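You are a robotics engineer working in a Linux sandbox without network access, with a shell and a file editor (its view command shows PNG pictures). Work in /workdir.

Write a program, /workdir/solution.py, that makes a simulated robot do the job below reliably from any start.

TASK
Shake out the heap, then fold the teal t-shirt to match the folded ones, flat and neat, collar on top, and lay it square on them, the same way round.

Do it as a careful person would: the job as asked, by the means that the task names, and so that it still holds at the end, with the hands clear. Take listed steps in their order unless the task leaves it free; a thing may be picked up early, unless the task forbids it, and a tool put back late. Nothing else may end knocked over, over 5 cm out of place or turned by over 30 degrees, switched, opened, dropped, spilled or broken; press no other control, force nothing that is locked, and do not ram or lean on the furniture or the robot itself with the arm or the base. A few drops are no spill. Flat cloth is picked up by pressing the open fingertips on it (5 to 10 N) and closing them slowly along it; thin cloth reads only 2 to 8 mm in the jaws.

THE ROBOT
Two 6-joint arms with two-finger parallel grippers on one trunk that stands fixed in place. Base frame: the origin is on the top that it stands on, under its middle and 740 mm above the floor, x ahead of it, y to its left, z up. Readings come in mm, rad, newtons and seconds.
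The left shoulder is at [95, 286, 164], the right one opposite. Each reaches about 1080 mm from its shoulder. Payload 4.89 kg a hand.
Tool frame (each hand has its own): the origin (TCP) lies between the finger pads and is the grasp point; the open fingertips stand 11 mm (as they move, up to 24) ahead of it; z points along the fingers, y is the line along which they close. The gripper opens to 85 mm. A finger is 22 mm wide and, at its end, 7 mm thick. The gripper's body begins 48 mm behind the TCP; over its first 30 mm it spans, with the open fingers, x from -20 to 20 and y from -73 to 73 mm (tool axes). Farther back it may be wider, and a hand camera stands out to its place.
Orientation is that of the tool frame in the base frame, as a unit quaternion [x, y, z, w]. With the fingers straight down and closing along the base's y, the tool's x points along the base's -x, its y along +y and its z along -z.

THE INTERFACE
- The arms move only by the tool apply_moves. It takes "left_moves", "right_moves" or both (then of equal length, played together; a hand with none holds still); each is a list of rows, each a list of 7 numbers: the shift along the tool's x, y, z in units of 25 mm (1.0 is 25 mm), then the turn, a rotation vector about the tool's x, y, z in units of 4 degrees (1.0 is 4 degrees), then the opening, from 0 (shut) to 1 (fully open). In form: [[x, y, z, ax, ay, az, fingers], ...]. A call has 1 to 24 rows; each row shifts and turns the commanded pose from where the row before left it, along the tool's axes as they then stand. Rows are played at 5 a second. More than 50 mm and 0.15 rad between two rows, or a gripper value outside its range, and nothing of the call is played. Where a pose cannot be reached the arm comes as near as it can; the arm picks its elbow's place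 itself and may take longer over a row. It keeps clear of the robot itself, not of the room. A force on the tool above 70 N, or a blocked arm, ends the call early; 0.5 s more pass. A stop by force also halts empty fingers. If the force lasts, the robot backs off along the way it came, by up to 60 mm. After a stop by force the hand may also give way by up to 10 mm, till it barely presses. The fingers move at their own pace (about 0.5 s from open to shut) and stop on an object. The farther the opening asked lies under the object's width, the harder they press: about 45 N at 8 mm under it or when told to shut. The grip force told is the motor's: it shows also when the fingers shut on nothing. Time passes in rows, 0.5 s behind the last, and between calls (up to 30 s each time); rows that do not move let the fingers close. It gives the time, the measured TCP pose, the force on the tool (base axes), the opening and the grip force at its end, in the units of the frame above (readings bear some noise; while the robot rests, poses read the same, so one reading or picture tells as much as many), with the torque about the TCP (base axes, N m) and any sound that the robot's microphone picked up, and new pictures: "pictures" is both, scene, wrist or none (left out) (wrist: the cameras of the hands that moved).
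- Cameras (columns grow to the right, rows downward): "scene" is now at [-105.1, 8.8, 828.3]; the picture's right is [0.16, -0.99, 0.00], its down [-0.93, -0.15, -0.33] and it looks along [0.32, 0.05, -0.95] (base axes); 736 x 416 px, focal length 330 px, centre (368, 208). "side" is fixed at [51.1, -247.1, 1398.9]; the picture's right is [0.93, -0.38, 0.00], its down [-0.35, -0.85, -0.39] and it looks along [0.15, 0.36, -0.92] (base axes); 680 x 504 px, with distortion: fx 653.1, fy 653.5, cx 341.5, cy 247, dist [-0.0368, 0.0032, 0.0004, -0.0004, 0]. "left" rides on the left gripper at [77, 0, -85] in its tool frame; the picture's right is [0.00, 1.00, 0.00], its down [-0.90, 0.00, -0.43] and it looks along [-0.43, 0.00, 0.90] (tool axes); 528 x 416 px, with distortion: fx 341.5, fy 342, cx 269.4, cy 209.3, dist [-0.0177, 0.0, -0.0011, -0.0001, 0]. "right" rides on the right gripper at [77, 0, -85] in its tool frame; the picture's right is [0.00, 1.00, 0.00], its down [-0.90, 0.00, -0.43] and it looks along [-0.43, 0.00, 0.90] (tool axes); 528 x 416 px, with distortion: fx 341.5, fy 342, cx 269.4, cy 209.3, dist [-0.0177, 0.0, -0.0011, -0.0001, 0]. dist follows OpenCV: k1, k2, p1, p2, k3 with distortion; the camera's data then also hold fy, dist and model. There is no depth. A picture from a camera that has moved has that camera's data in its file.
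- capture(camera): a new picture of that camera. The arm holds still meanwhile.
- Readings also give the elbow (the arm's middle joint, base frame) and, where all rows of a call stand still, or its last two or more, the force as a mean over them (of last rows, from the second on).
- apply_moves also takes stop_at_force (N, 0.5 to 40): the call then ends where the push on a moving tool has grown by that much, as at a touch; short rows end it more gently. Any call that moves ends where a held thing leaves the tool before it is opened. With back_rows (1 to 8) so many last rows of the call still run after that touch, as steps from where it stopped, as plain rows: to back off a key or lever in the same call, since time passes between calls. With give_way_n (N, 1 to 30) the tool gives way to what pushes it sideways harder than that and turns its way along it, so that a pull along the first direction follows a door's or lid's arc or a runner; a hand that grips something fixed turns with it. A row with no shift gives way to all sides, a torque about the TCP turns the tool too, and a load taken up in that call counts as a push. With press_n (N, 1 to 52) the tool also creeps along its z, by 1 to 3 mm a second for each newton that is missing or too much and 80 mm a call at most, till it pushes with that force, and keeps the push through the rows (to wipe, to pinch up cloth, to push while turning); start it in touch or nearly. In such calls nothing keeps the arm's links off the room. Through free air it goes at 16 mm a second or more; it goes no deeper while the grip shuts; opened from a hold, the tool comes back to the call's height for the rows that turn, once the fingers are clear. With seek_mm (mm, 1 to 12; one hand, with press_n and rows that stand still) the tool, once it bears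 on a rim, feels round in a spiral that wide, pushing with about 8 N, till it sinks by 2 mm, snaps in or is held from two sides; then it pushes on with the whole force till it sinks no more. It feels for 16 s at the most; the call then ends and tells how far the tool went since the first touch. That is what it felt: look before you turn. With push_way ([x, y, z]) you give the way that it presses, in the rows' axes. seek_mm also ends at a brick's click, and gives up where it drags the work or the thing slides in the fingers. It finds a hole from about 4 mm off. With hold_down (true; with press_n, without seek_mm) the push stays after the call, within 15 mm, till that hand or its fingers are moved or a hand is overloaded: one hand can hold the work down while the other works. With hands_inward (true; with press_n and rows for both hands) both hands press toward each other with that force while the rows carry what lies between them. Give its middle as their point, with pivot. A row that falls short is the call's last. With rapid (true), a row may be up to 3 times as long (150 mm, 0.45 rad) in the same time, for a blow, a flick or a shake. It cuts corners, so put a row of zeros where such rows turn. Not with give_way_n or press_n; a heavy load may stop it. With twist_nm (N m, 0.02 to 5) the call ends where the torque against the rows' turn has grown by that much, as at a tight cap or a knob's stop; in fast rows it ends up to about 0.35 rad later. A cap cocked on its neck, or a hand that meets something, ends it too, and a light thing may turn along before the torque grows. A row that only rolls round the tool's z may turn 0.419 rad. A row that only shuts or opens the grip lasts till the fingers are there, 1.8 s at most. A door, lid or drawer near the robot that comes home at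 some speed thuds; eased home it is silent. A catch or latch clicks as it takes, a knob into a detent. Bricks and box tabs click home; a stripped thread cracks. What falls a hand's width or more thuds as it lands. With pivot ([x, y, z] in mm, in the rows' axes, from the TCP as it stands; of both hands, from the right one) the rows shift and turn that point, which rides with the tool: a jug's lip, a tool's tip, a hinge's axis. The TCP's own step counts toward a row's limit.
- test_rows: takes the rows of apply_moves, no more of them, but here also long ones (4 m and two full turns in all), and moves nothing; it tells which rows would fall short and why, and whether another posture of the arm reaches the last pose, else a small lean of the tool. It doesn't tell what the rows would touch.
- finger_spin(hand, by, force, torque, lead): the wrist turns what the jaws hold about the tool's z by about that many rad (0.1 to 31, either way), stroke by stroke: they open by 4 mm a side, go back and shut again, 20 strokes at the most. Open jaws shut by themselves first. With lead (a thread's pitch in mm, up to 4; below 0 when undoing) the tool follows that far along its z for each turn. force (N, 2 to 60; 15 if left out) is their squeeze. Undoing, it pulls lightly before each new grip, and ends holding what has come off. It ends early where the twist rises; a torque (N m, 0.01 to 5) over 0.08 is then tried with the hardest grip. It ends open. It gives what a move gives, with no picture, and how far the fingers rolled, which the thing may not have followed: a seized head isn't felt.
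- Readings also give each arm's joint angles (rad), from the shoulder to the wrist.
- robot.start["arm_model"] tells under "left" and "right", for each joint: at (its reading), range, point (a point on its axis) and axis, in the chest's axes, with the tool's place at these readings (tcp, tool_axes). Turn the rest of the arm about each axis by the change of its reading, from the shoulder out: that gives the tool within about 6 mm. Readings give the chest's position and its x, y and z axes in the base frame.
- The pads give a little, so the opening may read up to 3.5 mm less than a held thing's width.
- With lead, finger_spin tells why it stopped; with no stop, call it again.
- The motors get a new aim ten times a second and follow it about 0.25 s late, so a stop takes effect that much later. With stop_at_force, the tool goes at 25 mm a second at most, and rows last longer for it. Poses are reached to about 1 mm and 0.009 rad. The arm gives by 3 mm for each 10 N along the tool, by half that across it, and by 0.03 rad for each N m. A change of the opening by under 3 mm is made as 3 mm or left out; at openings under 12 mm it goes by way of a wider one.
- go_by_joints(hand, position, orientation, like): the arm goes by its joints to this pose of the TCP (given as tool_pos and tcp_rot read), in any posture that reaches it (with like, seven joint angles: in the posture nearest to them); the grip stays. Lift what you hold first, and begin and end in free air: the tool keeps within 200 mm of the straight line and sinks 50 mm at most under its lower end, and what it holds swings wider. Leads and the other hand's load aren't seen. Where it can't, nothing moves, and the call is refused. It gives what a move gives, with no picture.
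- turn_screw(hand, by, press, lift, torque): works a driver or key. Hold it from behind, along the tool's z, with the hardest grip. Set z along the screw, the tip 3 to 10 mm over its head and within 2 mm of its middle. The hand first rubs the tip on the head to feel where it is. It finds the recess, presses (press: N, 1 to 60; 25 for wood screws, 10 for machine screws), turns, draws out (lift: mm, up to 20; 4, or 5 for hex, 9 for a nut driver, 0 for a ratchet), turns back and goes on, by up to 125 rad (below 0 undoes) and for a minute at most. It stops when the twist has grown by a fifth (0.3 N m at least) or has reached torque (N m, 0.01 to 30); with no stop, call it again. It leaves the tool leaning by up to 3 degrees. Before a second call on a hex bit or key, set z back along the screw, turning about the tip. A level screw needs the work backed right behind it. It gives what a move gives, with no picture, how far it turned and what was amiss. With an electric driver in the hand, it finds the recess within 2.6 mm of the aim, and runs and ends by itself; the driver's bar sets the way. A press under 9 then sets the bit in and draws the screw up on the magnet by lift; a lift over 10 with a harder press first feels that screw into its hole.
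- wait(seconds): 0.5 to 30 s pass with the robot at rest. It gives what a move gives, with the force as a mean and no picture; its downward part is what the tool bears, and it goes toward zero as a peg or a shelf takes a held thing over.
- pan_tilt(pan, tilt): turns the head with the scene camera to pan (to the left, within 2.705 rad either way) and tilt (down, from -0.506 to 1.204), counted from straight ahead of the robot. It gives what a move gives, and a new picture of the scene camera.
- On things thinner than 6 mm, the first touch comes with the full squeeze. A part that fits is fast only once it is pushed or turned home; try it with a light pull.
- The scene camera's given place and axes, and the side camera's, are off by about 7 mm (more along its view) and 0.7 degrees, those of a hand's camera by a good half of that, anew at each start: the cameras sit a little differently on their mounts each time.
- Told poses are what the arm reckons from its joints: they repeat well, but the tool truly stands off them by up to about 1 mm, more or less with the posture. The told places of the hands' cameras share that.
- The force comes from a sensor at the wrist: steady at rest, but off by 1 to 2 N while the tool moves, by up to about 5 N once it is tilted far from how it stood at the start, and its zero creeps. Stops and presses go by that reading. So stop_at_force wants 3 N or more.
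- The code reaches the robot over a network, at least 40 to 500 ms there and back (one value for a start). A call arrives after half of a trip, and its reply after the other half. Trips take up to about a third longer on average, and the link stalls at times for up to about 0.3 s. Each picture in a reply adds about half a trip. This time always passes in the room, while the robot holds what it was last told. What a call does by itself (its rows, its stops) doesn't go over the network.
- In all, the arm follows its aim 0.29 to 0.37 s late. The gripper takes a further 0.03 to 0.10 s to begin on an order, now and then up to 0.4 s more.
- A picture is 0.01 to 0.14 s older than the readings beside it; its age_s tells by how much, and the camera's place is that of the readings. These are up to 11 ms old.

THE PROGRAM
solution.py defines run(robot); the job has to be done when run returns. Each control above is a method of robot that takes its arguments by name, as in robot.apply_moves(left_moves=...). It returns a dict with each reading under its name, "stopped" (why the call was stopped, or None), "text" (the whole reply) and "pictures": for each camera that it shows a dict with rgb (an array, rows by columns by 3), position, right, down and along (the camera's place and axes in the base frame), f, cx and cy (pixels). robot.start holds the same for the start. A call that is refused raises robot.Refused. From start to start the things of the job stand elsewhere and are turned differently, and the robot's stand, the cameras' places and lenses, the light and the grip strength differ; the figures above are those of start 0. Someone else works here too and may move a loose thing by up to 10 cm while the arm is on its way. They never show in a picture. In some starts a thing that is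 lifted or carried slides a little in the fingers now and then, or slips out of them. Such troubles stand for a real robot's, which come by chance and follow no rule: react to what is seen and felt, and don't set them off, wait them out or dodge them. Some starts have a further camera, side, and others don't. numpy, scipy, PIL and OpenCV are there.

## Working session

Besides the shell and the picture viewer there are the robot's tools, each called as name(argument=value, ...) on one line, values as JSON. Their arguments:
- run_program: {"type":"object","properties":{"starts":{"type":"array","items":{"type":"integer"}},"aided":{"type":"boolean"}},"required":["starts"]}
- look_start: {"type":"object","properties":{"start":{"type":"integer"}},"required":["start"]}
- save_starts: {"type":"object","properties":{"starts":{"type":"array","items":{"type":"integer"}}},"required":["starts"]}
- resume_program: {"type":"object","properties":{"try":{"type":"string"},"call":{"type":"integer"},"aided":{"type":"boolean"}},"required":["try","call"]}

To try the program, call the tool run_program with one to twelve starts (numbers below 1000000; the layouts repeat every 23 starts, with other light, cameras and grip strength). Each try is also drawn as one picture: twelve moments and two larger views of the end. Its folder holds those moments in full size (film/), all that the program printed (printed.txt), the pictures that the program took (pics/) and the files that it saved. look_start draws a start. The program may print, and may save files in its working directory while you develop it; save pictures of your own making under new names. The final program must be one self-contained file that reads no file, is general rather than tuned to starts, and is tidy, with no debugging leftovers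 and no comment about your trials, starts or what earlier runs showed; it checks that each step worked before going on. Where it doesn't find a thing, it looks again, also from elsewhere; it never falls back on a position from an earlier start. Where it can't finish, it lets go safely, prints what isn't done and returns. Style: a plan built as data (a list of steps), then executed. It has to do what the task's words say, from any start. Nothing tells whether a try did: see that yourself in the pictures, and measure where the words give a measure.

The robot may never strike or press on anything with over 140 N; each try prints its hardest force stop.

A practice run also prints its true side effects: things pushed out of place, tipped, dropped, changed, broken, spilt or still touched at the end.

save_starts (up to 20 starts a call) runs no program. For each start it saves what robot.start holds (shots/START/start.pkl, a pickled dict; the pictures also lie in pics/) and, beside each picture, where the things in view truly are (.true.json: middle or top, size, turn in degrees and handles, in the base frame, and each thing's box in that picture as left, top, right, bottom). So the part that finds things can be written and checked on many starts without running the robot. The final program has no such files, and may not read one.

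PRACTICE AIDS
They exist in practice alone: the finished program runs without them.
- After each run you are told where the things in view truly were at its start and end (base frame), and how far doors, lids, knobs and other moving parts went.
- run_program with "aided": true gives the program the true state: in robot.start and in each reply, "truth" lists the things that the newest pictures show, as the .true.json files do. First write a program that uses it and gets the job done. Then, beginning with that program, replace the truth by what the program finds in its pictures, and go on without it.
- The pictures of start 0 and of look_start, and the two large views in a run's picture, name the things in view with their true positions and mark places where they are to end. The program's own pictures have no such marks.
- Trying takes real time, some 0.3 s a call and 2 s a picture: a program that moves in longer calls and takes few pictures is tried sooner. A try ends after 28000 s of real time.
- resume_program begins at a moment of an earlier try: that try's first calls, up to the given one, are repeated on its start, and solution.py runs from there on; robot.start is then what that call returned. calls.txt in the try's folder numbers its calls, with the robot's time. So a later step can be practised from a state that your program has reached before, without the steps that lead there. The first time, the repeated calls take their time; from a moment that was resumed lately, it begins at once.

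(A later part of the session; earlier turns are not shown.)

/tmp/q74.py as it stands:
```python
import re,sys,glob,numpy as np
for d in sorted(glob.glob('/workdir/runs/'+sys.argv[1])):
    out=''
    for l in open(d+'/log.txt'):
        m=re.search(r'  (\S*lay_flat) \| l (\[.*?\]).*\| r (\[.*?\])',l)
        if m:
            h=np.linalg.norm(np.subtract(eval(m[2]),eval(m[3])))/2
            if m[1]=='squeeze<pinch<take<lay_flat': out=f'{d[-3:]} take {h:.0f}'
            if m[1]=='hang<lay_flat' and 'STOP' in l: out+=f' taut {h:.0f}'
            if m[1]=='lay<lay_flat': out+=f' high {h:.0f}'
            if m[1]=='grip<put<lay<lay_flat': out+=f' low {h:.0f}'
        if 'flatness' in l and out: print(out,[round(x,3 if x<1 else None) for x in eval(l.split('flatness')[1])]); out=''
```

```bash
cd /workdir; cat src/i_ways.py
```

```text
# ---------------------------------------------------------------- the ways that the job needs
# Where both hands hold one edge, the way on the left of their frame comes first.

PINCH_OPENING, PINCH_FORCE = 42.0, 7.0
HANG_HEIGHT, FULL_STRETCH, FAR_END, TRAIL_HALF = 520.0, 285.0, 200.0, 235.0
FOLD_LINE, FOLD_TAPER, FOLD_ROLL, FOLD_LEAN = 100.0, 0.012, 7.0, 0.6
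HEM_OVER, STACK_HALF, SHIRT_HANG, PACKET_HANG = 16.0, 80.0, 445.0, 221.0
LANDING = Frame((-119.0, -6.0), 0.025)
PUSH_LEAN, PUSH_RUN_UP, PUSH_HEIGHT = 0.2, 24.0, 3.4
# A pinch at the folded hem: its turn, and how far it lies inside the hem and inside the side.
HEM_PINCHES = ((0.0, 9.0, 24.0), (np.pi / 4, 10.0, 11.0), (np.pi / 2, 13.0, 7.0))
EDGE_TURNS, TURNS_ROUND, EITHER_WAY = (0.0, 0.35, -0.35), (0.0, 0.8, -0.8, 1.57), (0.0, np.pi)
SPREAD_ENDS = ((-260, 230), (-260, 150), (-260, 105), (-160, 130), (-90, 130), (-30, 130), (30, 130))

Hold = collections.namedtuple("Hold", "frame half height yaws")
Take = collections.namedtuple("Take", "grips yaws turns inward")


def reversal(frame):
    """Half a turn for a frame that points back at the robot, else none."""
    return np.pi * (np.cos(frame.angle) < -0.3)


def hands_for(frame):
    """The hands that work on the left and on the right of a frame."""
    return HANDS[::-1] if reversal(frame) else HANDS


def corner_turns(sense):
    """A corner may be pinched across either of its edges, or between them."""
    return tuple(sense * np.pi / 4 * np.arange(3))


def pinch_at(point, yaw, height=3.0):
    return Station(at(point, height), yaw, pinch=True)


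def hold_of(points, height, yaws):
    """The hold of two hands at these points, the left one first."""
    span = points[0] - points[1]
    return Hold(Frame(np.mean(points, 0), bearing(span) - np.pi / 2), norm(span[:2]) / 2, height, np.array(yaws))


def squared(yaws, frame):
    """The yaws nearest to these with which the fingers close along a frame's first axis."""
    return yaws + wrap(2 * (frame.angle + np.pi / 2 - np.array(yaws))) / 2


def abreast(frame, yaws, stops):
    """Ways of both hands side by side. A stop is (along, height, half span, wrists' lean apart, fingers' lean ahead)."""
    return [[Station(at(frame([along, side * half]), height), yaw, np.array([0.3 * apart + ahead, -side * apart]) @ frame.axes)
             for along, height, half, apart, ahead in stops] for side, yaw in zip((1, -1), yaws)]


def chained(*pairs):
    return [[station for pair in pairs for station in pair[k]] for k in range(2)]


def swung(start, end, apart=0.25):
    """Ways that carry both hands from one hold to another."""
    turn = wrap(end.frame.angle - start.frame.angle)
    pairs = []
    for share in np.linspace(0, 1, 3 + int(max(abs(turn), *abs(end.yaws - start.yaws)) / 0.9)):
        origin, half, height, yaws = ((1 - share) * a + share * b for a, b in
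                                      zip((start.frame.origin, *start[1:]), (end.frame.origin, *end[1:])))
        pairs.append(abreast(Frame(origin, start.frame.angle + share * turn), yaws, [(0, height, half, 0.1 + (apart - 0.1) * share, 0)]))
    return chained(*pairs)


def leaving(way, toward):
    """A way with a last station that draws the opened fingers off the cloth."""
    return way + [way[-1]._replace(tip=way[-1].tip + at(25 * toward, 65))]


def laden(ways, beyond, length, floor):
    """The ways of two hands with cloth of a length hanging between them and some way beyond."""
    loads = []
    for left, right in zip(*ways):
        tops = np.linspace(left.tip, right.tip, 9) + np.outer(np.linspace(beyond, -beyond, 9), unit(left.tip - right.tip))
        loads.append((tops - 50 * UP, np.c_[tops[:, :2], np.maximum(floor + 20, tops[:, 2] - length + 20)], np.full(9, 20.0)))
    return [[station._replace(load=load) for station, load in zip(way, loads)] for way in ways]


def first_plan(site, options, hands=None):
    """The cost and the poses of the first of several (penalty, ways, turns) that fits."""
    for penalty, ways, turns in options:
        cost, poses = site.plan(ways, turns, hands)
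        if poses:
            return cost + penalty, poses
    return 100.0, None


def trail_way(trail, pinch):
    """From a pinch to hanging the shirt from one hand, and on to laying it down in a line, its lowest tip first."""
    top = trail([-TRAIL_HALF - 30, 0])
    stops = (at(0.7 * pinch.tip[:2] + 0.3 * top, 330), at(top, 590), at(trail([-15, 0]), 305), at(trail([TRAIL_HALF, 0]), 25))
    return leaving([pinch] + [Station(stop, pinch.yaw) for stop in stops], trail.axes[0])


def hanging_ways(start, frame, yaws, half, stretched):
    """From a hold on points twice half apart to hanging the shirt over a frame with slack, and on to a stretch."""
    high = Hold(frame, np.clip(half - 8, 70, stretched - 30), HANG_HEIGHT, np.array(yaws))
    return chained(swung(start, high), abreast(frame, yaws, [(0, HANG_HEIGHT, stretched, 0.25, 0)]))


def lane_ways(lane, half, start, yaws):
    """From a hold to hanging the shirt over the lane."""
    return hanging_ways(start, Frame(lane([FAR_END - 70, 0]), lane.angle), yaws, half, FULL_STRETCH)


def spreading_ways(lane, yaws, half, end, end_half):
    """Lays the hanging shirt down toward the robot, so that what hangs lowest lies at the lane's far end."""
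    start = FAR_END + HANG_HEIGHT - np.interp(half, [180, 250], [480, 385])
    end, end_half = max(end, start - HANG_HEIGHT + 25), min(half, end_half)
    halves = (half, min(half, end_half + 100), min(half, end_half + 15), end_half)
    stops = [(along, HANG_HEIGHT - start + along, span, 0.2, 0) for along, span in zip(np.linspace(start, end, 4), halves)]
    return [leaving(way, -lane.axes[0]) for way in abreast(lane, yaws, stops + [(end, 20, end_half, 0.15, 0)])]


def spreading_options(site, lane, yaws, half):
    """The spreading ways that end on the free table and keep the cloth off the posts, with their ranks by length."""
    for rank, end in enumerate(SPREAD_ENDS):
        ways = spreading_ways(lane, yaws, half, *end)
        spans = np.linspace(*([station.tip for station in way[:-1]] for way in ways), 12)
        if sample(site.posts, spans).min() > 25 and sample(site.free, spans[[0, -1], -1]).min() > 15:
            yield rank, ways


def bed_ways(bed, yaws, half):
    """Lays the shirt that hangs by its shoulders on its bed, hem first."""
    end = 236 - 0.43 * half
    high = abreast(bed, yaws, [(end - back, height, half, 0.2, 0) for back, height in ((330, 495), (SHIRT_HANG, SHIRT_HANG + 20), (240, 300))])
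    low = abreast(bed, yaws, [(end - 120, 200, half, 0.15, -0.1), (end - 38, 92, half, 0.1, -0.35), (end, 14, half, 0.05, -0.5)])
    return [leaving(way, bed.axes[0]) for way in chained(laden(high, 175 - half, SHIRT_HANG, 0), low)]


def shoulder_ways(bed, half, start, yaws):
    """From a hold on the shoulders to hanging the shirt over its bed and laying it there."""
    return chained(hanging_ways(start, Frame(bed([-40, 0]), bed.angle), yaws, half, 215), bed_ways(bed, yaws, half))


def plan_lift(site, take, frame, onward):
    """Poses for a take and for the ways onward(frame, half, hold, yaws) from it, or None.

    Where the arms would have to cross and the take has an inward way, one hand first carries its grip round the
    other one: its poses come first."""
    grips, yaws, turns, inward = take
    start, hands = hold_of(grips, 130, yaws), hands_for(frame)
    half, square = start.half, squared(yaws, start.frame)
    pinches = [[pinch_at(grip, yaw)] for grip, yaw in zip(grips, yaws)]
    if abs(wrap(start.frame.angle - reversal(frame))) < 2.1:
        _, poses = site.plan(chained(pinches, onward(frame, half, start, square + wrap(frame.angle - start.frame.angle))), turns, hands)
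        if poses:
            return None, poses
    found = []
    for first, second in ((0, 1), (1, 0)) if inward is not None else ():
        points, halfway, left_turns = np.array(grips), np.array(yaws), list(turns)
        points[first] = grips[second] + 170 * inward
        angle = hold_of(points, 0, yaws).frame.angle
        turn = wrap(angle - start.frame.angle) + wrap(frame.angle - angle)
        halfway[first] += turn / 2
        ways = onward(frame, half, hold_of(points, 130, halfway), square + turn)
        carried = [Station(at(grips[first], 100), yaws[first]), Station(at(points[first], 130), halfway[first])]
        _, lead = site.plan([pinches[first] + carried + ways[first][1:]], [turns[first]], (HANDS[first],))
        if lead and abs(wrap(angle)) < 2.1:
            left_turns[first] = (yaw_of(lead[HANDS[first]][0][1]) - yaws[first],)
            cost, poses = site.plan(chained([ways[k][:1] if k == first else pinches[k] for k in range(2)], ways), left_turns, HANDS)
            if poses:
                found.append((cost, first, {hand: stops[:2] + poses[hand][:1] for hand, stops in lead.items()}, poses))
    return min(found)[2:] if found else None


def fold_way(start, end, yaw, rest_height, most_lean=FOLD_LEAN):
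    """Carries an edge over in an arc a little flatter than the flap's own."""
    toward, length = unit(end - start), norm(end - start)
    top = 0.36 * length
    arc = ((0.17, 0.7 * top + 6, -0.2), (0.5, top + 6, 0.2), (0.8, 0.6 * top + rest_height, 0.7), (1, rest_height, 1))
    return leaving([pinch_at(start, yaw)] + [Station(at(start + share * length * toward, z), yaw, -toward * most_lean * lean)
                                             for share, z, lean in arc], toward * most_lean / FOLD_LEAN)


def side_ways(shirt, side, grips):
    """Folds the points grips of one side, as (along, out), over the fold line; with the turns that their pinches allow."""
    line = Frame((0, FOLD_LINE + FOLD_ROLL), FOLD_TAPER)
    return ([fold_way(*shirt(np.array([grip, line(line.local(grip) * [1, -1])]) * [1, side]), shirt.angle, 16) for grip in grips],
            [corner_turns(side) if along < -190 else EDGE_TURNS for along, _ in grips])


def plan_half_fold(site, shirt, corners, top):
    """Folds the hem, pinched near its corners, up to the top."""
    def way(corner, lean, turn, along, inward):
        side = np.sign(corner[1])
        grip = corner + [along, -side * inward]
        return fold_way(shirt(grip), shirt([top + HEM_OVER - along, grip[1]]), shirt.angle + np.pi / 2 - side * turn, 26, lean)

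    options = sorted((left[0] + right[0] + 6 * (FOLD_LEAN - lean), lean, left, right)
                     for lean, left, right in itertools.product((FOLD_LEAN, 0.0), HEM_PINCHES, HEM_PINCHES))
    return first_plan(site, ((penalty, [way(corner, lean, *pinch) for corner, pinch in zip(corners, pair)], None) for penalty, lean, *pair in options))


def stack_ways(fold, pile, most_lean):
    """Turns the packet over like a page, from the frame at the middle of its fold onto the pile."""
    yaws, landing = np.full(2, fold.angle + np.pi / 2), Frame(pile(LANDING.origin), pile.angle + LANDING.angle)
    turned = yaws + wrap(landing.angle - fold.angle)
    taken = abreast(fold, yaws, [(10, 12, STACK_HALF, 0.1, 0.24), (74, 170, STACK_HALF, 0.1, 0)])
    carried = swung(Hold(Frame(fold([124, 0]), fold.angle), STACK_HALF, 335, yaws),
                    Hold(Frame(landing([140, 0]), landing.angle), STACK_HALF, 335, turned), 0.1)
    laid = abreast(landing, turned, [(along * PACKET_HANG, PILE_TOP + up * PACKET_HANG, STACK_HALF, 0.1, -most_lean * lean) for along, up, lean in
                                     ((0, 1.14, 0.3), (0.12, 0.92, 0.4), (0.5, 0.64, 0.6), (0.84, 0.28, 0.85), (1, 0.08, 1))])
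    return [leaving([way[0]._replace(pinch=True, load=None)] + way[1:], pile.axes[0])
            for way in laden(chained(taken, carried, laid), 8, PACKET_HANG, PILE_TOP)]


def plan_stack(site, fold):
    options = itertools.product((None, [(0.0, -0.6), (0.0, 0.6)]), (FOLD_LEAN, 0.0))
    return first_plan(site, ((rank, stack_ways(fold, site.pile, lean), turns) for rank, (turns, lean) in enumerate(options)))


def plan_push(site, origin, shift):
    """Poses in which both open fingertips of a hand shove the board from an origin along one of its axes, or None."""
    way, best = unit(shift), (LEAST_ROOM, None)
    edge = origin - abs(site.pile.axes @ way) @ BOARD_HALF * way
    start, end = edge - PUSH_RUN_UP * way, edge + shift - 5 * way
    if sample(site.posts, np.linspace(start, end)[:, None] + np.outer([-46, 46], perp(way))).min() < 25:
        return None
    for hand, flip in itertools.product(HANDS, EITHER_WAY):
        axes = fingers_down(bearing(way) + flip, PUSH_LEAN, bearing(way))
        poses = [(at(spot, height) - OPEN_TIP_AHEAD * axes[:, 2], axes) for spot, height in
                 ((start, 130), (start, PUSH_HEIGHT), (end, PUSH_HEIGHT), (end - 15 * way, 15), (end - 30 * way, 130))]
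        q = inverse(hand, *through(poses, 6))
        room = min(own_room(hand, q).min(), room_between(links_at(hand, q), links_at(OTHER[hand], PARKED[OTHER[hand]])).min())
        if room > best[0] and np.abs(np.diff(q, axis=0)).max() < 1:
            best = (room, {hand: poses})
    return best[1]


def plan_pushes(site, goal, slack=15.0):
    """The pushes, two at most, that take the board from its place to near a goal, or None."""
    shifts = [length * axis for length, axis in zip(site.pile.local(goal), site.pile.axes) if abs(length) > slack]
    for order in (shifts, shifts[::-1]):
        origins = site.pile.origin + np.cumsum([np.zeros(2), *order], 0)
        pushes = [site.bears(origin + shift) and plan_push(site, origin, shift) for origin, shift in zip(origins, order)]
        if all(pushes):
            return pushes
    return None


# ---------------------------------------------------------------- choosing where to work

WORK_MIDDLE, HEADINGS = np.array([330.0, 0.0]), np.radians(np.arange(-75, 76, 5))
SLEEVE_GRIPS = np.array([[120.0, 251.0], [85.0, 229.0], [145.0, 218.0], [50.0, 205.0]])
CORNER_GRIP, SHOULDER_GRIP = np.array([-222.0, 162.0]), np.array([180.0, 160.0])
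LANE_EDGE = np.array([[FAR_END + 10, 0], [FAR_END + 10, 190], [40, 220], [-80, 140], [-220, 100], [-220, 0]])


def both_sides(points, step=None):
    points = np.atleast_2d(points) if step is None else resampled(points, step)
    return np.vstack([points, points * [1, -1]])


def spread_over(edge):
    """Points on a closed edge and all over its inside."""
    return np.vstack([edge * share for share in (1.0, 0.75, 0.5, 0.2)])


def ranked_frames(site, needs, angles, stride=3):
    """Frames that meet needs best. A need is (distances, points, margin wanted, lack that costs 1)."""
    cells = np.argwhere((site.free > 90) & (norm(GRID - WORK_MIDDLE) < 380))
    cells = cells[(cells % stride == 0).all(1)]
    origins, found = GRID[tuple(cells.T)], []
    for angle in angles:
        cost = 0.3 * (wrap(2 * angle) / 2) ** 2 + (norm(origins - WORK_MIDDLE) / 280) ** 2
        for distances, points, margin, lack in needs:
            spots = cells[:, None] + np.round(Frame((0, 0), angle)(points) / CELL).astype(int)
            least = distances[tuple(np.clip(spots, 0, np.array(distances.shape) - 1).T)].min(0)
            cost += (np.maximum(0, margin - least) / lack) ** 2
        for _ in range(4):
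            best = np.argmin(cost)
            found.append((cost[best], Frame(origins[best], angle)))
            cost = np.where(norm(origins - origins[best]) < 16, np.inf, cost)
    return sorted(found, key=lambda entry: entry[0])


def cheapest(frames, efforts, enough=4):
    """The frame that costs least once the arms' efforts there are counted in, or None."""
    found = []
    for cost, frame in frames[:120]:
        if len(found) >= enough or (found and cost > min(found)[0] - 0.5):
            break
        for effort in efforts(frame):
            cost += 0.25 * effort
            if effort >= 100:
                break
        else:
            found.append((cost, len(found), frame))
    return min(found)[2] if found else None


def lane_frames(site, stride=3):
    edge, far = both_sides(LANE_EDGE, 35), both_sides(LANE_EDGE[:3], 35)
    needs = [(site.table, edge, 22, 20), (site.board, far, 25, 35), (site.board, edge, 0, 45),
             (site.posts, spread_over(far), 70, 35), (site.posts, spread_over(edge), 0, 60), (site.posts, both_sides(SPREAD_ENDS[3]), 120, 60)]
    return ranked_frames(site, needs, HEADINGS[abs(HEADINGS) < 1.1], stride)


def bed_frames(site, stride=3):
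    body, sleeves, strip = both_sides(HALF_EDGE[8:], 30), both_sides(HALF_EDGE[4:9], 30), rim(np.array([234.0, 112.0]), 30)
    grips = both_sides([SHOULDER_GRIP, CORNER_GRIP])
    needs = [(site.table, np.vstack([body, grips]), 25, 15), (site.table, both_sides(HALF_EDGE[2]), 5, 18), (site.table, sleeves, 0, 50),
             (site.board, strip, 4, 10), (site.board, body, 5, 25), (site.board, sleeves, 5, 120), (site.board, grips, 30, 15),
             (site.bases, both_sides(SLEEVE_GRIPS[0]), 190, 22),
             (site.posts, spread_over(np.vstack([body, sleeves])), 10, 5), (site.free, np.vstack([body, sleeves]), 45, 70)]
    return ranked_frames(site, needs, HEADINGS + reversal(site.pile), stride)


def choose_lane(site):
    """Where the shirt is shaken out and spread."""
    def efforts(lane):
        yaws, grips = np.full(2, lane.angle + np.pi / 2), lane(both_sides([FAR_END - 30, 160]))
        pinches = [[pinch_at(grip, yaws[0])] for grip in grips]
        yield site.plan(chained(pinches, lane_ways(lane, 160, hold_of(grips, 130, yaws), yaws)), [EDGE_TURNS] * 2, HANDS)[0]
        for half in (160, 270):
            yield first_plan(site, ((0.7 * rank, ways, [EITHER_WAY] * 2) for rank, ways in spreading_options(site, lane, yaws, half)), HANDS)[0]

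    return cheapest(lane_frames(site), efforts)


def choose_trail(site, lane):
    """Where the shirt is laid down in a line; the frame's first axis points the way of the hand, toward the pile's side."""
    def directed(frame):
        return Frame(frame.origin, frame.angle + np.copysign(np.pi / 2, frame.local(site.pile.origin)[1]))

    def efforts(frame):
        yaws, grips = np.full(2, frame.angle), frame(both_sides([0, TRAIL_HALF]))
        yield site.plan([trail_way(directed(frame), pinch_at(directed(frame)([-120, 0]), frame.angle))], [TURNS_ROUND])[0]
        pinches = [[pinch_at(grip, frame.angle)] for grip in grips]
        yield site.plan(chained(pinches, lane_ways(lane, TRAIL_HALF, hold_of(grips, 130, yaws), yaws)), [TURNS_ROUND] * 2, HANDS)[0]

    line = both_sides(np.array([[0, 0], [0, TRAIL_HALF]]), 40)
    best = cheapest(ranked_frames(site, [(site.free, line, 100, 30)], HEADINGS[abs(HEADINGS) < 1.1]), efforts, 2)
    return best and directed(best)


def choose_bed(site, play=18.0):
    """Where the shirt is laid flat and folded, though it may land some way off."""
    def efforts(bed):
        yaws, hands = np.full(2, bed.angle + np.pi / 2), hands_for(bed)
        yield site.plan(bed_ways(bed, yaws, 170), [EITHER_WAY] * 2, hands)[0]
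        yield plan_stack(site, Frame(bed([15, 0]), bed.angle))[0]
        for miss in play * CORNERS:
            cost, poses = plan_half_fold(site, Frame(bed(miss), bed.angle), both_sides([-235.0, 108.0]), 232)
            yield cost / 4 if poses else cost
        for side in (1, -1):
            shirt = Frame(bed([0, side * play]), bed.angle)
            yield first_plan(site, ((2 * rank, *side_ways(shirt, side, [grip, CORNER_GRIP])) for rank, grip in enumerate(SLEEVE_GRIPS)
                                    if site.pinch_turns(shirt(grip * [1, side]), bed.angle)))[0]
        retake = [[pinch_at(grip, yaws[0]), Station(at(grip, 130), yaws[0])] for grip in bed(both_sides(SHOULDER_GRIP))]
        yield min(6, site.plan(retake, [EDGE_TURNS] * 2, hands)[0])

    return cheapest(bed_frames(site), efforts) or (choose_bed(site, 0.0) if play else None)


def roomy_sites(site):
    """The site as it is and as it would be with the board pushed aside, the one with most room for least pushing first."""
    found = []
    for offset in itertools.product(range(-240, 241, 60), repeat=2):
        goal = site.pile(offset)
        if norm(goal - WORK_MIDDLE) + 1 > norm(site.pile.origin - WORK_MIDDLE) and plan_pushes(site, goal) is not None:
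            moved = Site(site.table, Frame(goal, site.pile.angle))
            if plan_pushes(moved, site.pile.origin) is not None:
                reach = max(norm(goal - SHOULDER[hand][:2]) for hand in HANDS)
                found.append((bed_frames(moved, 8)[0][0] + lane_frames(moved, 8)[0][0] + 0.8 * np.count_nonzero(offset)
                              + norm(offset) / 400 + (max(0, reach - 950) / 40) ** 2, len(found), moved))
    return [moved for _, _, moved in sorted(found)]
```

```bash
cd /workdir; grep -E "spread_once hung|^!!|flatness|neatness \[|fit_box" runs/027_start206/log.txt | cut -c1-200; echo; grep -E "spread_once hung|^!!|flatness|neatness \[|fit_box" runs/027_start199/log.txt | cut -c1-200
```

```text
     spread_once hung ends 253 guesses 1
     spread_once hung corners 120 guesses 2
     spread_once hung shoulders 168 guesses 3
     spread_once hung shoulders 216 guesses 4
!! spread it out: the shirt is still tangled
     spread_once hung ends 156 guesses 1
     spread_once hung shoulders 282 guesses 2
     spread_once hung sleeves 263 guesses 3
     spread_once hung hem 175 guesses 3
     flatness [7.327, 7.106, 30.103, 0.049, 216.085]
!! check that it lies flat: the shirt does not lie flat and face down
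     flatness [9.664, 7.817, 13.685, 0.06, 204.839]
!! check that it lies flat: the shirt does not lie flat and face down
     spread_once hung hem 170 guesses 3
     flatness [8.055, 9.85, 24.609, 0.089, 206.386]
!! check that it lies flat: the shirt does not lie flat and face down
     flatness [7.839, 12.616, 20.439, 0.071, 211.763]
!! check that it lies flat: the shirt does not lie flat and face down
     spread_once hung hem 167 guesses 3
     flatness [21.507, 13.307, 62.755, 0.107, 199.054]
!! check that it lies flat: the shirt does not lie flat and face down
     spread_once hung hem 160 guesses 3
     flatness [20.463, 11.346, 65.869, 0.093, 202.041]
!! check that it lies flat: the shirt does not lie flat and face down
     spread_once hung hem 163 guesses 3
     flatness [23.042, 15.211, 63.067, 0.098, 192.915]
!! check that it lies flat: the shirt does not lie flat and face down
     spread_once hung hem 162 guesses 3
     flatness [46.058, 26.604, 63.928, 0.137, 197.94]
!! check that it lies flat: the shirt does not lie flat and face down
     spread_once hung hem 155 guesses 3
     flatness [14.982, 11.181, 60.359, 0.11, 199.75]
!! check that it lies flat: the shirt does not lie flat and face down
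     spread_once hung hem 170 guesses 3
     flatness [14.369, 10.171, 55.454, 0.092, 208.061]
!! check that it lies flat: the shirt does not lie flat and face down
     spread_once hung hem 169 guesses 3
     flatness [14.465, 12.676, 63.519, 0.091, 218.679]
!! check that it lies flat: the shirt does not lie flat and face down
     spread_once hung hem 167 guesses 3
     flatness [16.279, 10.163, 62.404, 0.113, 214.409]
!! check that it lies flat: the shirt does not lie flat and face down
     spread_once hung hem 169 guesses 3
!! Not done: lay it face down; check that it lies flat; fold the right side in; fold the left side in; fold it in half; lay it on the pile; check it on the pile; push the pile back

     spread_once hung ends 255 guesses 1
     spread_once hung sleeves 241 guesses 2
     spread_once hung corners 211 guesses 3
!! spread it out: the shirt is still tangled
     spread_once hung ends 235 guesses 1
     spread_once hung sleeves 171 guesses 2
     spread_once hung shoulders 132 guesses 3
     spread_once hung shoulders 195 guesses 4
     spread_once hung corners 194 guesses 4
     spread_once hung sleeves 265 guesses 5
!! spread it out: the shirt is still tangled
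!! spread it out: the cloth is not in the fingers
     spread_once hung ends 278 guesses 2
     spread_once hung sleeves 237 guesses 3
     spread_once hung hem 170 guesses 3
     flatness [5.308, 6.892, 35.119, 0.036, 191.079]
!! check that it lies flat: the shirt does not lie flat and face down
     spread_once hung ends 249 guesses 4
     spread_once hung sleeves 198 guesses 5
!! spread it out: the shirt is still tangled
     spread_once hung ends 260 guesses 1
     spread_once hung corners 221 guesses 2
     spread_once hung sleeves 262 guesses 3
!! spread it out: the shirt is still tangled
     spread_once hung ends 254 guesses 1
     spread_once hung sleeves 207 guesses 2
!! spread it out: the shirt is still tangled
     spread_once hung ends 242 guesses 1
     spread_once hung sleeves 202 guesses 2
     spread_once hung sleeves 238 guesses 3
!! spread it out: the time is up
!! Not done: spread it out; lay it face down; check that it lies flat; fold the right side in; fold the left side in; fold it in half; lay it on the pile; check it on the pile; push the pile back
```

```bash
cd /workdir; HALF=340 python3 dev/v2.py 6 0.8 'see<(check_flat)' 027_start206; python3 /tmp/q74.py '027_*' | cut -c1-220 | head -60
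```

```text
185 take 141 taut 164 high 159 low 160 [5, 3, 5, 0.022, 213]
186 take 157 taut 170 high 163 low 166 [5, 4, 22, 0.015, 211]
186 take 148 taut 161 high 155 low 155 [3, 4, 21, 0.004, 213]
186 take 139 taut 157 high 151 low 151 [4, 3, 9, 0.021, 206]
189 take 148 taut 173 high 167 low 166 [9, 15, 70, 0.051, 217]
189 take 153 taut 172 high 166 low 166 [7, 3, 69, 0.023, 231]
189 take 136 taut 152 high 146 low 144 [4, 4, 13, 0.005, 209]
190 take 141 taut 171 high 165 low 166 [11, 9, 15, 0.068, 210]
190 take 163 taut 181 high 175 low 176 [4, 7, 8, 0.023, 223]
191 take 154 taut 177 high 170 low 170 [3, 7, 20, 0.023, 221]
191 take 144 taut 212 high 144 low 145 [5, 5, 89, 0.075, 199]
191 take 128 taut 140 high 134 low 133 [2, 4, 11, 0.017, 209]
192 take 121 taut 124 high 119 low 119 [7, 6, 0.0, 0.062, 177]
192 take 152 taut 160 high 153 low 155 [3, 4, 0.0, 0.07, 191]
192 take 158 taut 179 high 172 low 175 [3, 3, 5, 0.022, 216]
194 take 157 taut 171 high 164 low 167 [4, 2, 4, 0.011, 231]
199 take 146 taut 166 high 160 low 160 [5, 7, 35, 0.036, 191]
201 take 153 taut 179 high 173 low 174 [2, 2, 12, 0.023, 213]
202 take 156 taut 166 high 161 low 161 [8, 5, 10, 0.006, 226]
203 take 160 taut 214 high 207 low 209 [6, 3, 4, 0.001, 233]
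203 take 151 taut 168 high 162 low 161 [5, 4, 4, 0.006, 227]
203 take 156 taut 176 high 170 low 170 [9, 8, 7, 0.012, 220]
206 take 144 taut 160 high 154 low 153 [7, 7, 30, 0.049, 216]
206 take 151 taut 163 high 158 low 158 [10, 8, 14, 0.06, 205]
206 take 142 taut 164 high 157 low 158 [8, 10, 25, 0.089, 206]
206 take 148 taut 165 high 159 low 159 [8, 13, 20, 0.071, 212]
206 take 131 taut 143 high 136 low 136 [22, 13, 63, 0.107, 199]
206 take 131 taut 142 high 137 low 137 [20, 11, 66, 0.093, 202]
206 take 133 taut 147 high 141 low 142 [23, 15, 63, 0.098, 193]
206 take 129 taut 136 high 130 low 132 [46, 27, 64, 0.137, 198]
206 take 134 taut 155 high 149 low 150 [15, 11, 60, 0.11, 200]
206 take 135 taut 136 high 129 low 132 [14, 10, 55, 0.092, 208]
206 take 132 taut 143 high 138 low 137 [14, 13, 64, 0.091, 219]
206 take 133 taut 148 high 143 low 144 [16, 10, 62, 0.113, 214]
```

View /workdir/dev/a.png

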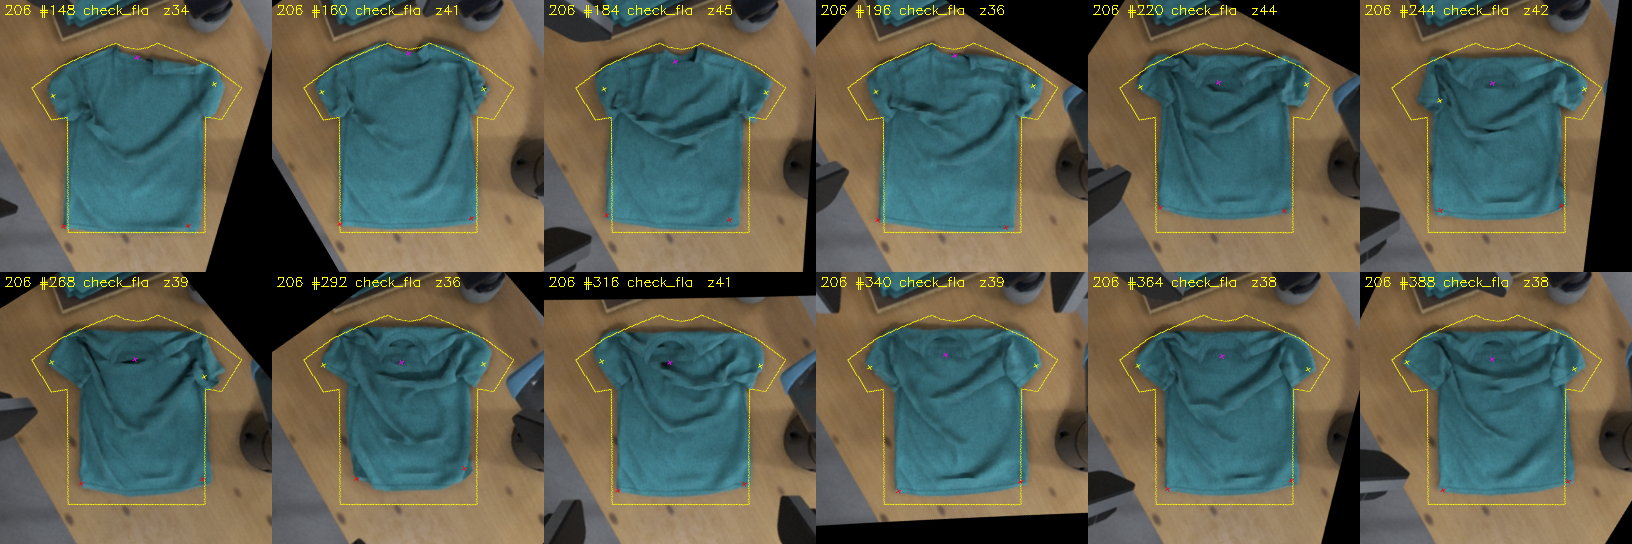

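```bash
cd /workdir; cat dev/v3.py; SKIP=7 python3 dev/v3.py 8 0.7 027_start206
```

```text
# usage: v3.py cols scale rundirs... : each look at the loose shirt with the grips then taken
exec(open('/workdir/dev/lib.py').read())
import os,re
cols,scale=int(sys.argv[1]),float(sys.argv[2]); ims=[];labs=[]; HALF=int(os.environ.get('HALF',300)); SKIP=int(os.environ.get('SKIP',0))
def fr(t): return None if t is None else Frame(t[:2],t[2])
for pat in sys.argv[3:]:
  for d in sorted(glob.glob(pat if pat[0]=='/' else '/workdir/runs/'+pat),key=lambda d:(d.split('start')[0],int(d.split('start')[1]))):
    n0=len(ims); log=open(d+'/log.txt').read().splitlines(); shots=[]; cur=None
    for l in log:
        m=re.match(r'#(\d+) t=([\d.]+) real=\d+ cpu=\d+ (\w*) (\S*)(.*)',l)
        if not m: continue
        if m[3] in('left','right') and re.search('see<(shake|lay_flat|check_flat|lift_heap|hang_by|spread_out)',m[4]):
            if cur is None or cur['grips'] or cur['n']<int(m[1])-2: cur=dict(n=int(m[1]),cam=m[3],grips=[],by='',t=m[2]); shots.append(cur)
        elif cur and re.match('pinch<|squeeze<|grip<lift_heap',m[4]):
            for h,x,y,z,w in re.findall(r'\| (\w) \[(-?\d+), (-?\d+), (-?\d+)\] F\[.*?\] w([\d.]+)',m[5]):
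                if float(w)<25 and int(z)<60 and re.search('shake|lay_flat|lift_heap|hang_by|spread_out',m[4]): cur['grips'].append((h,int(x),int(y),float(w))); cur['by']=m[4].split('<')[-1]
    for s in shots[SKIP:]:
        f=d+'/p%03d_%s.pkl'%(s['n'],s['cam']); p=pickle.load(open(f,'rb')); F={k:fr(v) for k,v in p['frames'].items()}; pile=fr(p['pile'])
        v=load(f,4.); im=v.rgb[...,::-1].copy(); m=blobs(solid(v)&~filled(pile(CORNERS*(PILE_HALF+20))))[0]; L=outline(m); pr=find_print(v,m); i,sc=find_neck(L,pr and pr(HALF_EDGE[0])); lab=f'{"P" if pr else "-"}{sc:.1f}'
        cv2.circle(im,tuple(px(L[i]).tolist()),3,(255,255,255),-1)
        for h,x,y,w in s['grips']: cv2.circle(im,tuple(px([x,y]).tolist()),8,(0,255,0) if h=='l' else (0,140,255),2 if w>1 else 1)
        T=p['state'].get('truth') or []
        for t in (T if isinstance(T,list) else T['things']):
            if t['name']=='teal t-shirt':
                for j,P in enumerate(t['own_corners']+[t['neck']]): cv2.drawMarker(im,tuple(px(P).tolist()),[(0,0,255),(0,0,255),(0,255,255),(0,255,255),(255,0,255)][j],cv2.MARKER_CROSS,11,2)
        C=Frame((GRID[m].min(0)+GRID[m].max(0))/2,0)
        a=np.arange(HALF,-HALF,-2/scale); c=((C(np.stack(np.meshgrid(a,a,indexing='ij'),-1))-CORNER)/CELL).astype(np.float32)
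        ims.append(cv2.remap(im,c[...,1],c[...,0],cv2.INTER_AREA)); labs.append(d.split('start')[1]+'#%d %s %s'%(s['n'],s['by'][:3],lab))
    while len(ims)%cols: ims.append(np.zeros((9,9,3),np.uint8)); labs.append('')
mont(ims,'/workdir/dev/a.png',cols,1,labs)
```

View /workdir/dev/a.png

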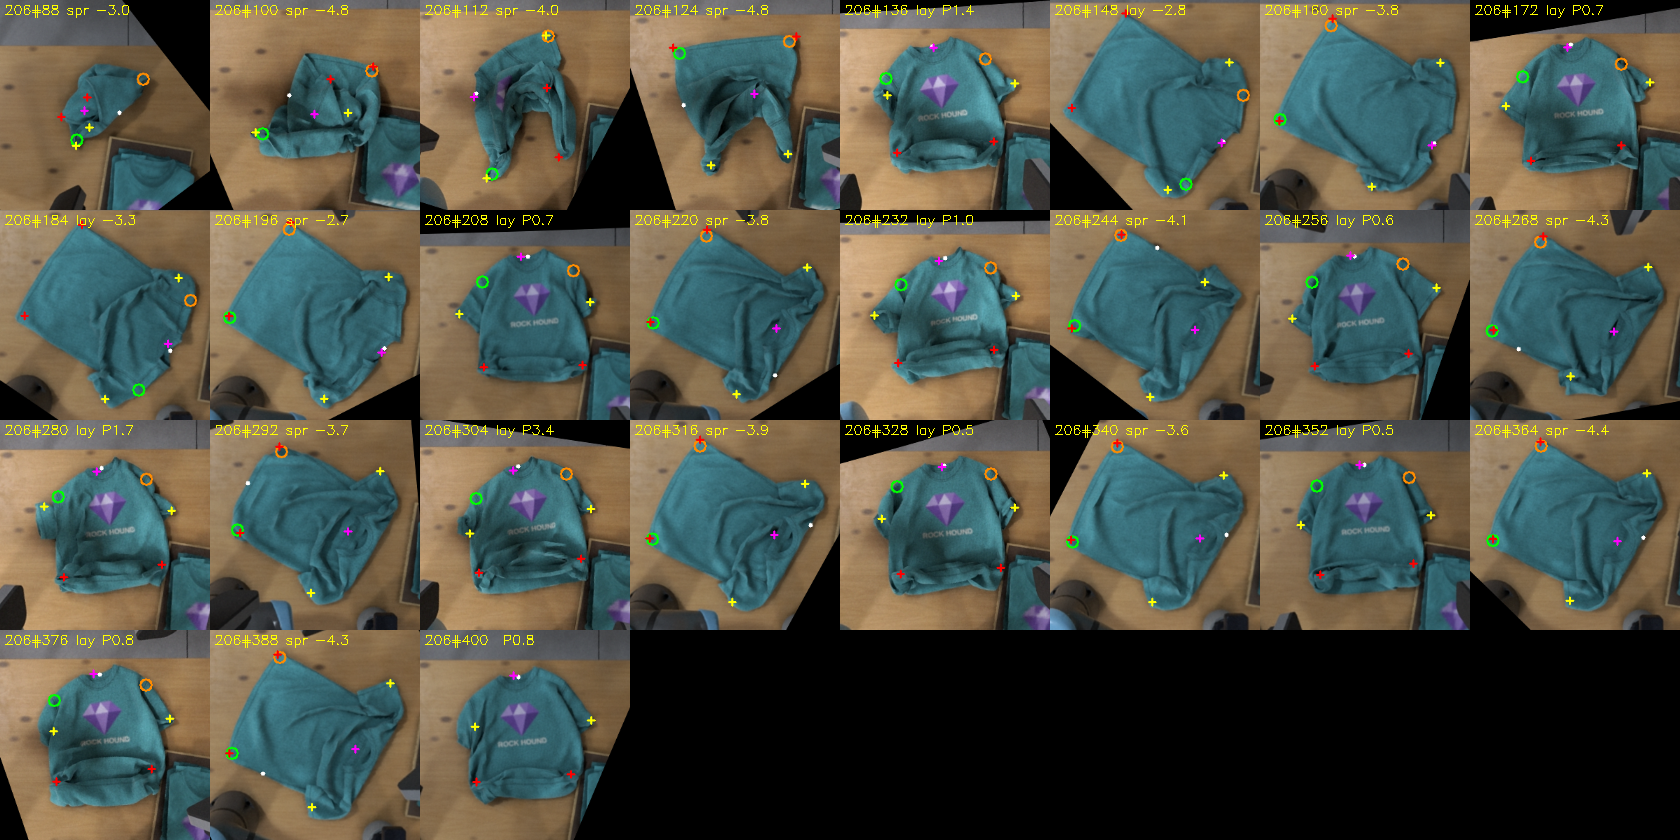

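```bash
cd /workdir; grep -nE "^#(13[7-9]|14[0-8]|15[0-9]|160) " runs/027_start206/log.txt | cut -c1-230; echo; grep -n "lay_flat" runs/027_start190/log.txt | cut -c1-230 | tail -22; cat src/b_move.py | sed -n 60,185p
```

```text
213:#137 t=358.8 real=2834 cpu=199  travel<approach<pinch<take<lay_flat | l [473, 225, 42] F[0.7, 1.2, 0.6] w41.7 | r [526, -59, 42] F[0.5, -0.1, 0.8] w42.0
214:#138 t=359.8 real=2837 cpu=199  approach<pinch<take<lay_flat | l [471, 225, 3] F[-0.2, 0.6, 1.1] w41.7 | r [527, -60, 3] F[-0.1, -0.3, 0.5] w42.0
215:#139 t=367.0 real=2883 cpu=199  squeeze<pinch<take<lay_flat | l [471, 224, 4] F[-1.2, 0.2, 8.6] w2.4 | r [528, -59, 4] F[-0.9, 0.9, 6.9] w2.4
216:#140 t=369.9 real=2901 cpu=199  hang<lay_flat | l [207, 285, 517] F[0.5, 0.5, 0.5] w2.4 | r [445, 150, 517] F[0.4, -0.3, -0.3] w2.4
217:#141 t=371.8 real=2909 cpu=199  hang<lay_flat | l [187, 298, 517] F[1.6, 0.1, 0.1] w2.4 | r [465, 139, 518] F[-1.2, 0.8, -0.1] w2.4 STOP stopped in row 3 (right hand): the force on the tool changed by as muc
218:#142 t=374.8 real=2923 cpu=199  shake<hang<lay_flat | l [195, 293, 517] F[-0.1, 0.3, -0.3] w2.4 | r [457, 144, 518] F[0.0, 0.2, -0.1] w2.4
220:#143 t=377.9 real=2937 cpu=200  lay<lay_flat | l [310, 499, 464] F[0.6, 0.7, -0.4] w2.4 | r [577, 345, 464] F[-0.7, -0.2, 0.2] w2.4
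221:#144 t=382.1 real=2958 cpu=200  put<lay<lay_flat | l [88, 115, 14] F[1.8, -0.3, 0.6] w2.4 | r [353, -39, 14] F[-1.4, 0.5, 0.1] w2.4
222:#145 t=383.2 real=2963 cpu=200  grip<put<lay<lay_flat | l [88, 115, 14] F[0.4, -0.1, 0.1] w34.5 | r [353, -39, 14] F[-0.2, -0.5, 0.4] w34.5
223:#146 t=385.1 real=2967 cpu=200  put<lay<lay_flat | l [76, 93, 78] F[1.2, -0.1, 0.4] w34.5 | r [343, -61, 79] F[-0.1, -0.5, -0.1] w34.5
224:#147 t=388.0 real=2969 cpu=200  travel<look<see<check_flat | l [346, 146, 528] F[0.5, 1.1, -0.8] w85.2 | r [499, -471, 278] F[-0.2, 0.0, 0.8] w85.2
225:#148 t=388.0 real=2970 cpu=200 left look<see<check_flat
232:#150 t=392.8 real=2975 cpu=201  approach<pinch<take<lay_flat | l [88, 115, 4] F[0.0, 0.4, 1.6] w42.3 | r [342, -48, 3] F[0.2, -0.5, 0.9] w42.0
233:#151 t=395.9 real=2990 cpu=201  squeeze<pinch<take<lay_flat | l [88, 115, 6] F[1.7, -0.4, 5.8] w2.7 | r [342, -47, 4] F[0.7, 1.5, 6.4] w2.7
234:#152 t=399.3 real=3007 cpu=201  hang<lay_flat | l [206, 291, 518] F[-0.1, 1.2, -0.5] w2.7 | r [451, 149, 515] F[0.2, -0.5, -0.3] w2.7
235:#153 t=401.2 real=3018 cpu=201  hang<lay_flat | l [186, 301, 518] F[2.4, 0.2, -0.6] w2.7 | r [469, 138, 516] F[-1.5, 0.9, 0.6] w2.7 STOP stopped in row 3 (right hand): the force on the tool changed by as muc
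236:#154 t=404.3 real=3032 cpu=201  shake<hang<lay_flat | l [194, 296, 518] F[0.1, 0.6, -0.4] w2.7 | r [461, 142, 517] F[-0.4, -0.3, 0.4] w2.7
238:#155 t=408.2 real=3053 cpu=202  lay<lay_flat | l [308, 504, 465] F[1.7, -0.6, 0.2] w2.7 | r [581, 345, 465] F[-0.5, 0.2, 1.0] w2.7
239:#156 t=412.3 real=3075 cpu=202  put<lay<lay_flat | l [85, 115, 17] F[2.1, -0.4, 0.5] w2.7 | r [359, -41, 15] F[-0.9, 0.0, 0.8] w2.7
240:#157 t=413.5 real=3081 cpu=202  grip<put<lay<lay_flat | l [85, 115, 16] F[0.0, 0.0, 0.7] w33.6 | r [359, -41, 15] F[0.0, -0.4, 0.8] w33.6
241:#158 t=414.6 real=3085 cpu=202  put<lay<lay_flat | l [72, 96, 80] F[0.9, -0.4, 0.3] w33.9 | r [346, -63, 79] F[0.9, -0.7, 0.3] w33.6
242:#159 t=417.5 real=3088 cpu=202  travel<look<see<check_flat | l [277, 196, 546] F[0.8, 1.1, 1.1] w85.2 | r [503, -469, 279] F[-0.6, -0.6, 1.0] w85.2
243:#160 t=417.5 real=3089 cpu=202 left look<see<check_flat

98:#65 t=186.2 real=1665 cpu=165  travel<approach<pinch<take<lay_flat | l [531, 177, 42] F[0.1, 0.0, 0.3] w42.1 | r [537, -106, 42] F[0.0, -0.2, -0.1] w42.1
99:#66 t=187.2 real=1668 cpu=165  approach<pinch<take<lay_flat | l [535, 178, 4] F[0.2, -0.4, 1.0] w42.1 | r [535, -106, 4] F[0.3, -0.1, 0.2] w42.1
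100:#67 t=194.4 real=1737 cpu=165  squeeze<pinch<take<lay_flat | l [535, 177, 4] F[0.2, -0.2, 7.8] w2.8 | r [536, -105, 4] F[-1.5, 1.0, 6.6] w2.8
101:#68 t=197.8 real=1774 cpu=165  hang<lay_flat | l [224, 214, 518] F[0.4, 0.1, -0.3] w2.8 | r [473, 122, 516] F[0.1, 0.4, -0.7] w2.3
102:#69 t=200.4 real=1795 cpu=165  hang<lay_flat | l [190, 227, 519] F[2.2, -0.4, 0.2] w2.8 | r [510, 109, 517] F[-3.3, 1.2, -0.1] w2.3 STOP stopped in row 4 (right hand): the force on the tool changed by as muc
103:#70 t=203.6 real=1817 cpu=165  shake<hang<lay_flat | l [199, 224, 519] F[0.5, 0.0, -0.5] w2.8 | r [501, 112, 517] F[-1.2, 0.7, 0.2] w2.3
105:#71 t=206.9 real=1839 cpu=166  lay<lay_flat | l [277, 449, 465] F[1.6, -1.3, -0.2] w2.8 | r [587, 336, 465] F[-2.9, 0.6, 0.8] w2.3
106:#72 t=210.7 real=1867 cpu=166  put<lay<lay_flat | l [124, 30, 16] F[2.4, -2.1, 1.0] w2.8 | r [436, -81, 13] F[-2.9, 1.1, 0.8] w2.3
107:#73 t=211.8 real=1876 cpu=166  grip<put<lay<lay_flat | l [123, 30, 15] F[0.2, -1.9, 0.3] w33.6 | r [436, -81, 13] F[-0.8, 0.7, 1.1] w34.5
108:#74 t=213.0 real=1882 cpu=166  put<lay<lay_flat | l [117, 8, 80] F[0.0, -2.3, -0.6] w33.6 | r [425, -105, 79] F[-1.0, 0.7, 0.2] w34.5
116:#77 t=221.2 real=1892 cpu=168  travel<approach<pinch<take<lay_flat | l [109, 39, 49] F[0.5, -2.4, -0.1] w42.3 | r [414, -76, 43] F[0.3, -0.3, 0.1] w42.3
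117:#78 t=222.1 real=1895 cpu=168  approach<pinch<take<lay_flat | l [110, 38, 10] F[0.9, -2.1, 0.5] w42.3 | r [414, -76, 4] F[-0.1, -0.1, 0.7] w42.3
118:#79 t=225.7 real=1920 cpu=168  squeeze<pinch<take<lay_flat | l [110, 39, 10] F[1.9, -0.7, 10.2] w2.3 | r [415, -75, 5] F[0.6, 1.2, 7.4] w3.2
119:#80 t=228.9 real=1944 cpu=168  hang<lay_flat | l [206, 225, 515] F[-0.4, -0.1, -0.1] w2.3 | r [495, 117, 515] F[-0.6, 0.3, -0.2] w3.2
120:#81 t=231.1 real=1957 cpu=168  hang<lay_flat | l [181, 232, 517] F[1.8, -1.1, -0.3] w2.3 | r [521, 108, 517] F[-2.5, 0.9, 0.0] w3.2 STOP stopped in row 4 (right hand): the force on the tool changed by as muc
121:#82 t=234.3 real=1977 cpu=168  shake<hang<lay_flat | l [189, 230, 517] F[0.1, 0.0, -0.2] w2.3 | r [511, 110, 517] F[-1.3, 0.5, -0.2] w3.2
123:#83 t=237.1 real=1996 cpu=169  lay<lay_flat | l [269, 456, 464] F[0.8, -0.7, 0.5] w2.3 | r [598, 338, 466] F[-2.3, 0.3, 1.0] w3.2
124:#84 t=241.2 real=2029 cpu=169  put<lay<lay_flat | l [115, 38, 16] F[1.1, -2.0, -0.4] w2.3 | r [446, -80, 14] F[-1.8, 1.1, 0.9] w2.8
125:#85 t=242.3 real=2036 cpu=169  grip<put<lay<lay_flat | l [115, 38, 16] F[0.0, -1.9, 0.0] w34.5 | r [446, -80, 14] F[-0.6, 0.5, 0.9] w34.0
126:#86 t=243.5 real=2043 cpu=169  put<lay<lay_flat | l [108, 15, 79] F[0.1, -1.9, -0.5] w34.5 | r [437, -105, 79] F[-1.0, 0.7, 0.4] w34.0
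    def place(self, hand):
        return np.array(self.now[hand + "_tool_pos"], float)

    def axes(self, hand):
        return Rotation.from_quat(self.now[hand + "_tcp_rot"]).as_matrix()

    def pose(self, hand):
        return self.place(hand), self.axes(hand)

    def joints(self, hand):
        return np.delete(np.array(self.now[hand + "_joint angles"], float), 2)

    def width(self, hand):
        return self.now[hand + "_width"]

    def force(self, hand):
        return np.array(self.now[hand + "_ft_force"], float)

    def call(self, control, **arguments):
        try:
            self.now = {**self.now, **getattr(self.robot, control)(**arguments)}
        except self.robot.Refused as refusal:
            raise Trouble(f"{control} was refused: {refusal}")
        return self.now

    def picture(self, camera):
        return self.call("capture", camera=camera)["pictures"][camera]

    def room(self, joint_tracks):
        """Least room along joint tracks; an arm without one stands still."""
        q = {hand: np.atleast_2d(joint_tracks.get(hand, self.joints(hand))) for hand in HANDS}
        room = room_between(*(links_at(hand, q[hand]) for hand in HANDS))
        for hand, track in joint_tracks.items():
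            room = np.minimum(room, own_room(hand, track))
            if len(q[hand]) > 1 and not np.abs(np.diff(q[hand], axis=0)).max() < 2.0:
                return -1e3
        if len(room) > 2 and room[0] > -100:
            room = room + max(0.0, 2 * LEAST_ROOM - room[0]) * np.linspace(1, 0, len(room))
        return float(room.min())

    def track_room(self, tracks):
        return self.room({hand: inverse(hand, *track) for hand, track in tracks.items()})

    def play(self, tracks, opening=None, speed=240.0, rest=0, **options):
        """Plays tracks that begin at the hands' present poses, at a speed in mm a second."""
        pace = speed / 5
        self.opening.update(opening or {})
        if pace > ROW_MM:
            options["rapid"] = True
        for _ in range(7):
            tracks, rows = paced(tracks, pace, ROW_RAD * max(1.0, pace / ROW_MM)), {}
            for hand, track in tracks.items():
                shifts, turns = steps_of(track)
                steps = np.vstack([np.hstack([shifts / 25, np.degrees(turns) / 4]), np.zeros((rest, 6))])[:ROWS_A_CALL]
                rows[hand] = np.hstack([steps, np.full((len(steps), 1), self.opening[hand])])
            stopped = self.send(rows, **options)
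            if stopped and "stop_at_force" not in options:
                raise Trouble(stopped)
            misses = np.max([norm(places - self.place(hand)) + 50 * norm(axes - self.axes(hand)).max(1)
                             for hand, (places, axes) in tracks.items()], 0)
            if stopped or misses[-1] < (6 if len(misses) > ROWS_A_CALL + 1 else 15):
                return
            reached = int(np.argmin(misses))
            if reached == 0 or misses[reached] > 45:
                break
            onward = min(reached + (1 if reached == ROWS_A_CALL else 2), len(misses) - 1)
            tracks = self.lines({hand: list(zip(*track))[onward:] for hand, track in tracks.items()})
        raise Trouble("an arm fell short")

    def send(self, rows, **options):
        self.call("apply_moves", **{hand + "_moves": np.asarray(rows[hand], float).tolist() for hand in rows}, **options)
        self.opening.update({hand: float(rows[hand][-1][6]) for hand in rows})
        return self.now["stopped"]

    def lines(self, ways):
        return {hand: through([self.pose(hand)] + list(poses)) for hand, poses in ways.items()}

    def go(self, ways, **options):
        """Takes each hand straight through its list of poses."""
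        tracks = self.lines(ways)
        if self.track_room(tracks) < -8:
            raise Trouble("no room for the arms on this way")
        self.play(tracks, **options)

    def shift(self, offsets, **options):
        self.go({hand: [(self.place(hand) + offset, self.axes(hand))] for hand, offset in offsets.items()}, **options)

    def grip(self, openings, rows=1, **options):
        return self.send({hand: [[0] * 6 + [opening]] * rows for hand, opening in openings.items()}, **options)

    def free_way(self, goals, floor, keep_off=None):
        """Joint tracks to the goal poses, with the tools above a floor and clear of the capsules keep_off."""
        ends = {hand: (self.joints(hand), inverse(hand, *goal)[0]) for hand, goal in goals.items()}
        if not all(np.isfinite(end).all() for _, end in ends.values()):
            raise Trouble("a pose is out of reach")
        share = np.linspace(0, 1, 25)[:, None]
        best = (-1e9, None)
        for attempt in range(600):
            tracks, room = {}, 1e3
            for hand, (start, end) in ends.items():
                reach = min(attempt, 60) / 60 * np.array([0.7, 0.5, 0.6, 0.6, 0.5, 0.0])
                timing = share ** np.exp(self.dice.normal() * min(attempt, 20) / 40)
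                tracks[hand] = start + timing * (end - start) + np.sin(np.pi * share) * self.dice.normal(size=6) * reach
                places, _, links = forward(hand, tracks[hand])
                limit = np.minimum(floor, np.minimum(places[0, 2] + norm(places[:, :2] - places[0, :2]),
                                                     places[-1, 2] + norm(places[:, :2] - places[-1, :2])))
                room = min(room, (places[:, 2] - limit).min() + 32)
                if keep_off is not None:
                    off = gap(part(links, slice(3, 11)), keep_off)
                    room = min(room, off.min() + max(0.0, 25 - min(off[0], off[-1])))
            if room > best[0]:
                room = min(room, self.room(tracks))
            if room > best[0]:
                best = (room, tracks)
            if best[0] > 20 - attempt / 5 and best[0] > 0:
                return best[1]
        raise Trouble("no free way for the arms")

    def travel(self, goals, floor=120.0, keep_off=None, speed=500.0, **options):
        """Takes the hands to poses by a free way in joint space."""
        tracks = {}
        for hand, q in self.free_way(goals, floor, keep_off or self.keep_off).items():
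            places, axes, _ = forward(hand, q)
            places[0], axes[0] = self.pose(hand)
            tracks[hand] = (places, axes)
        self.play(tracks, speed=speed, **options)
```

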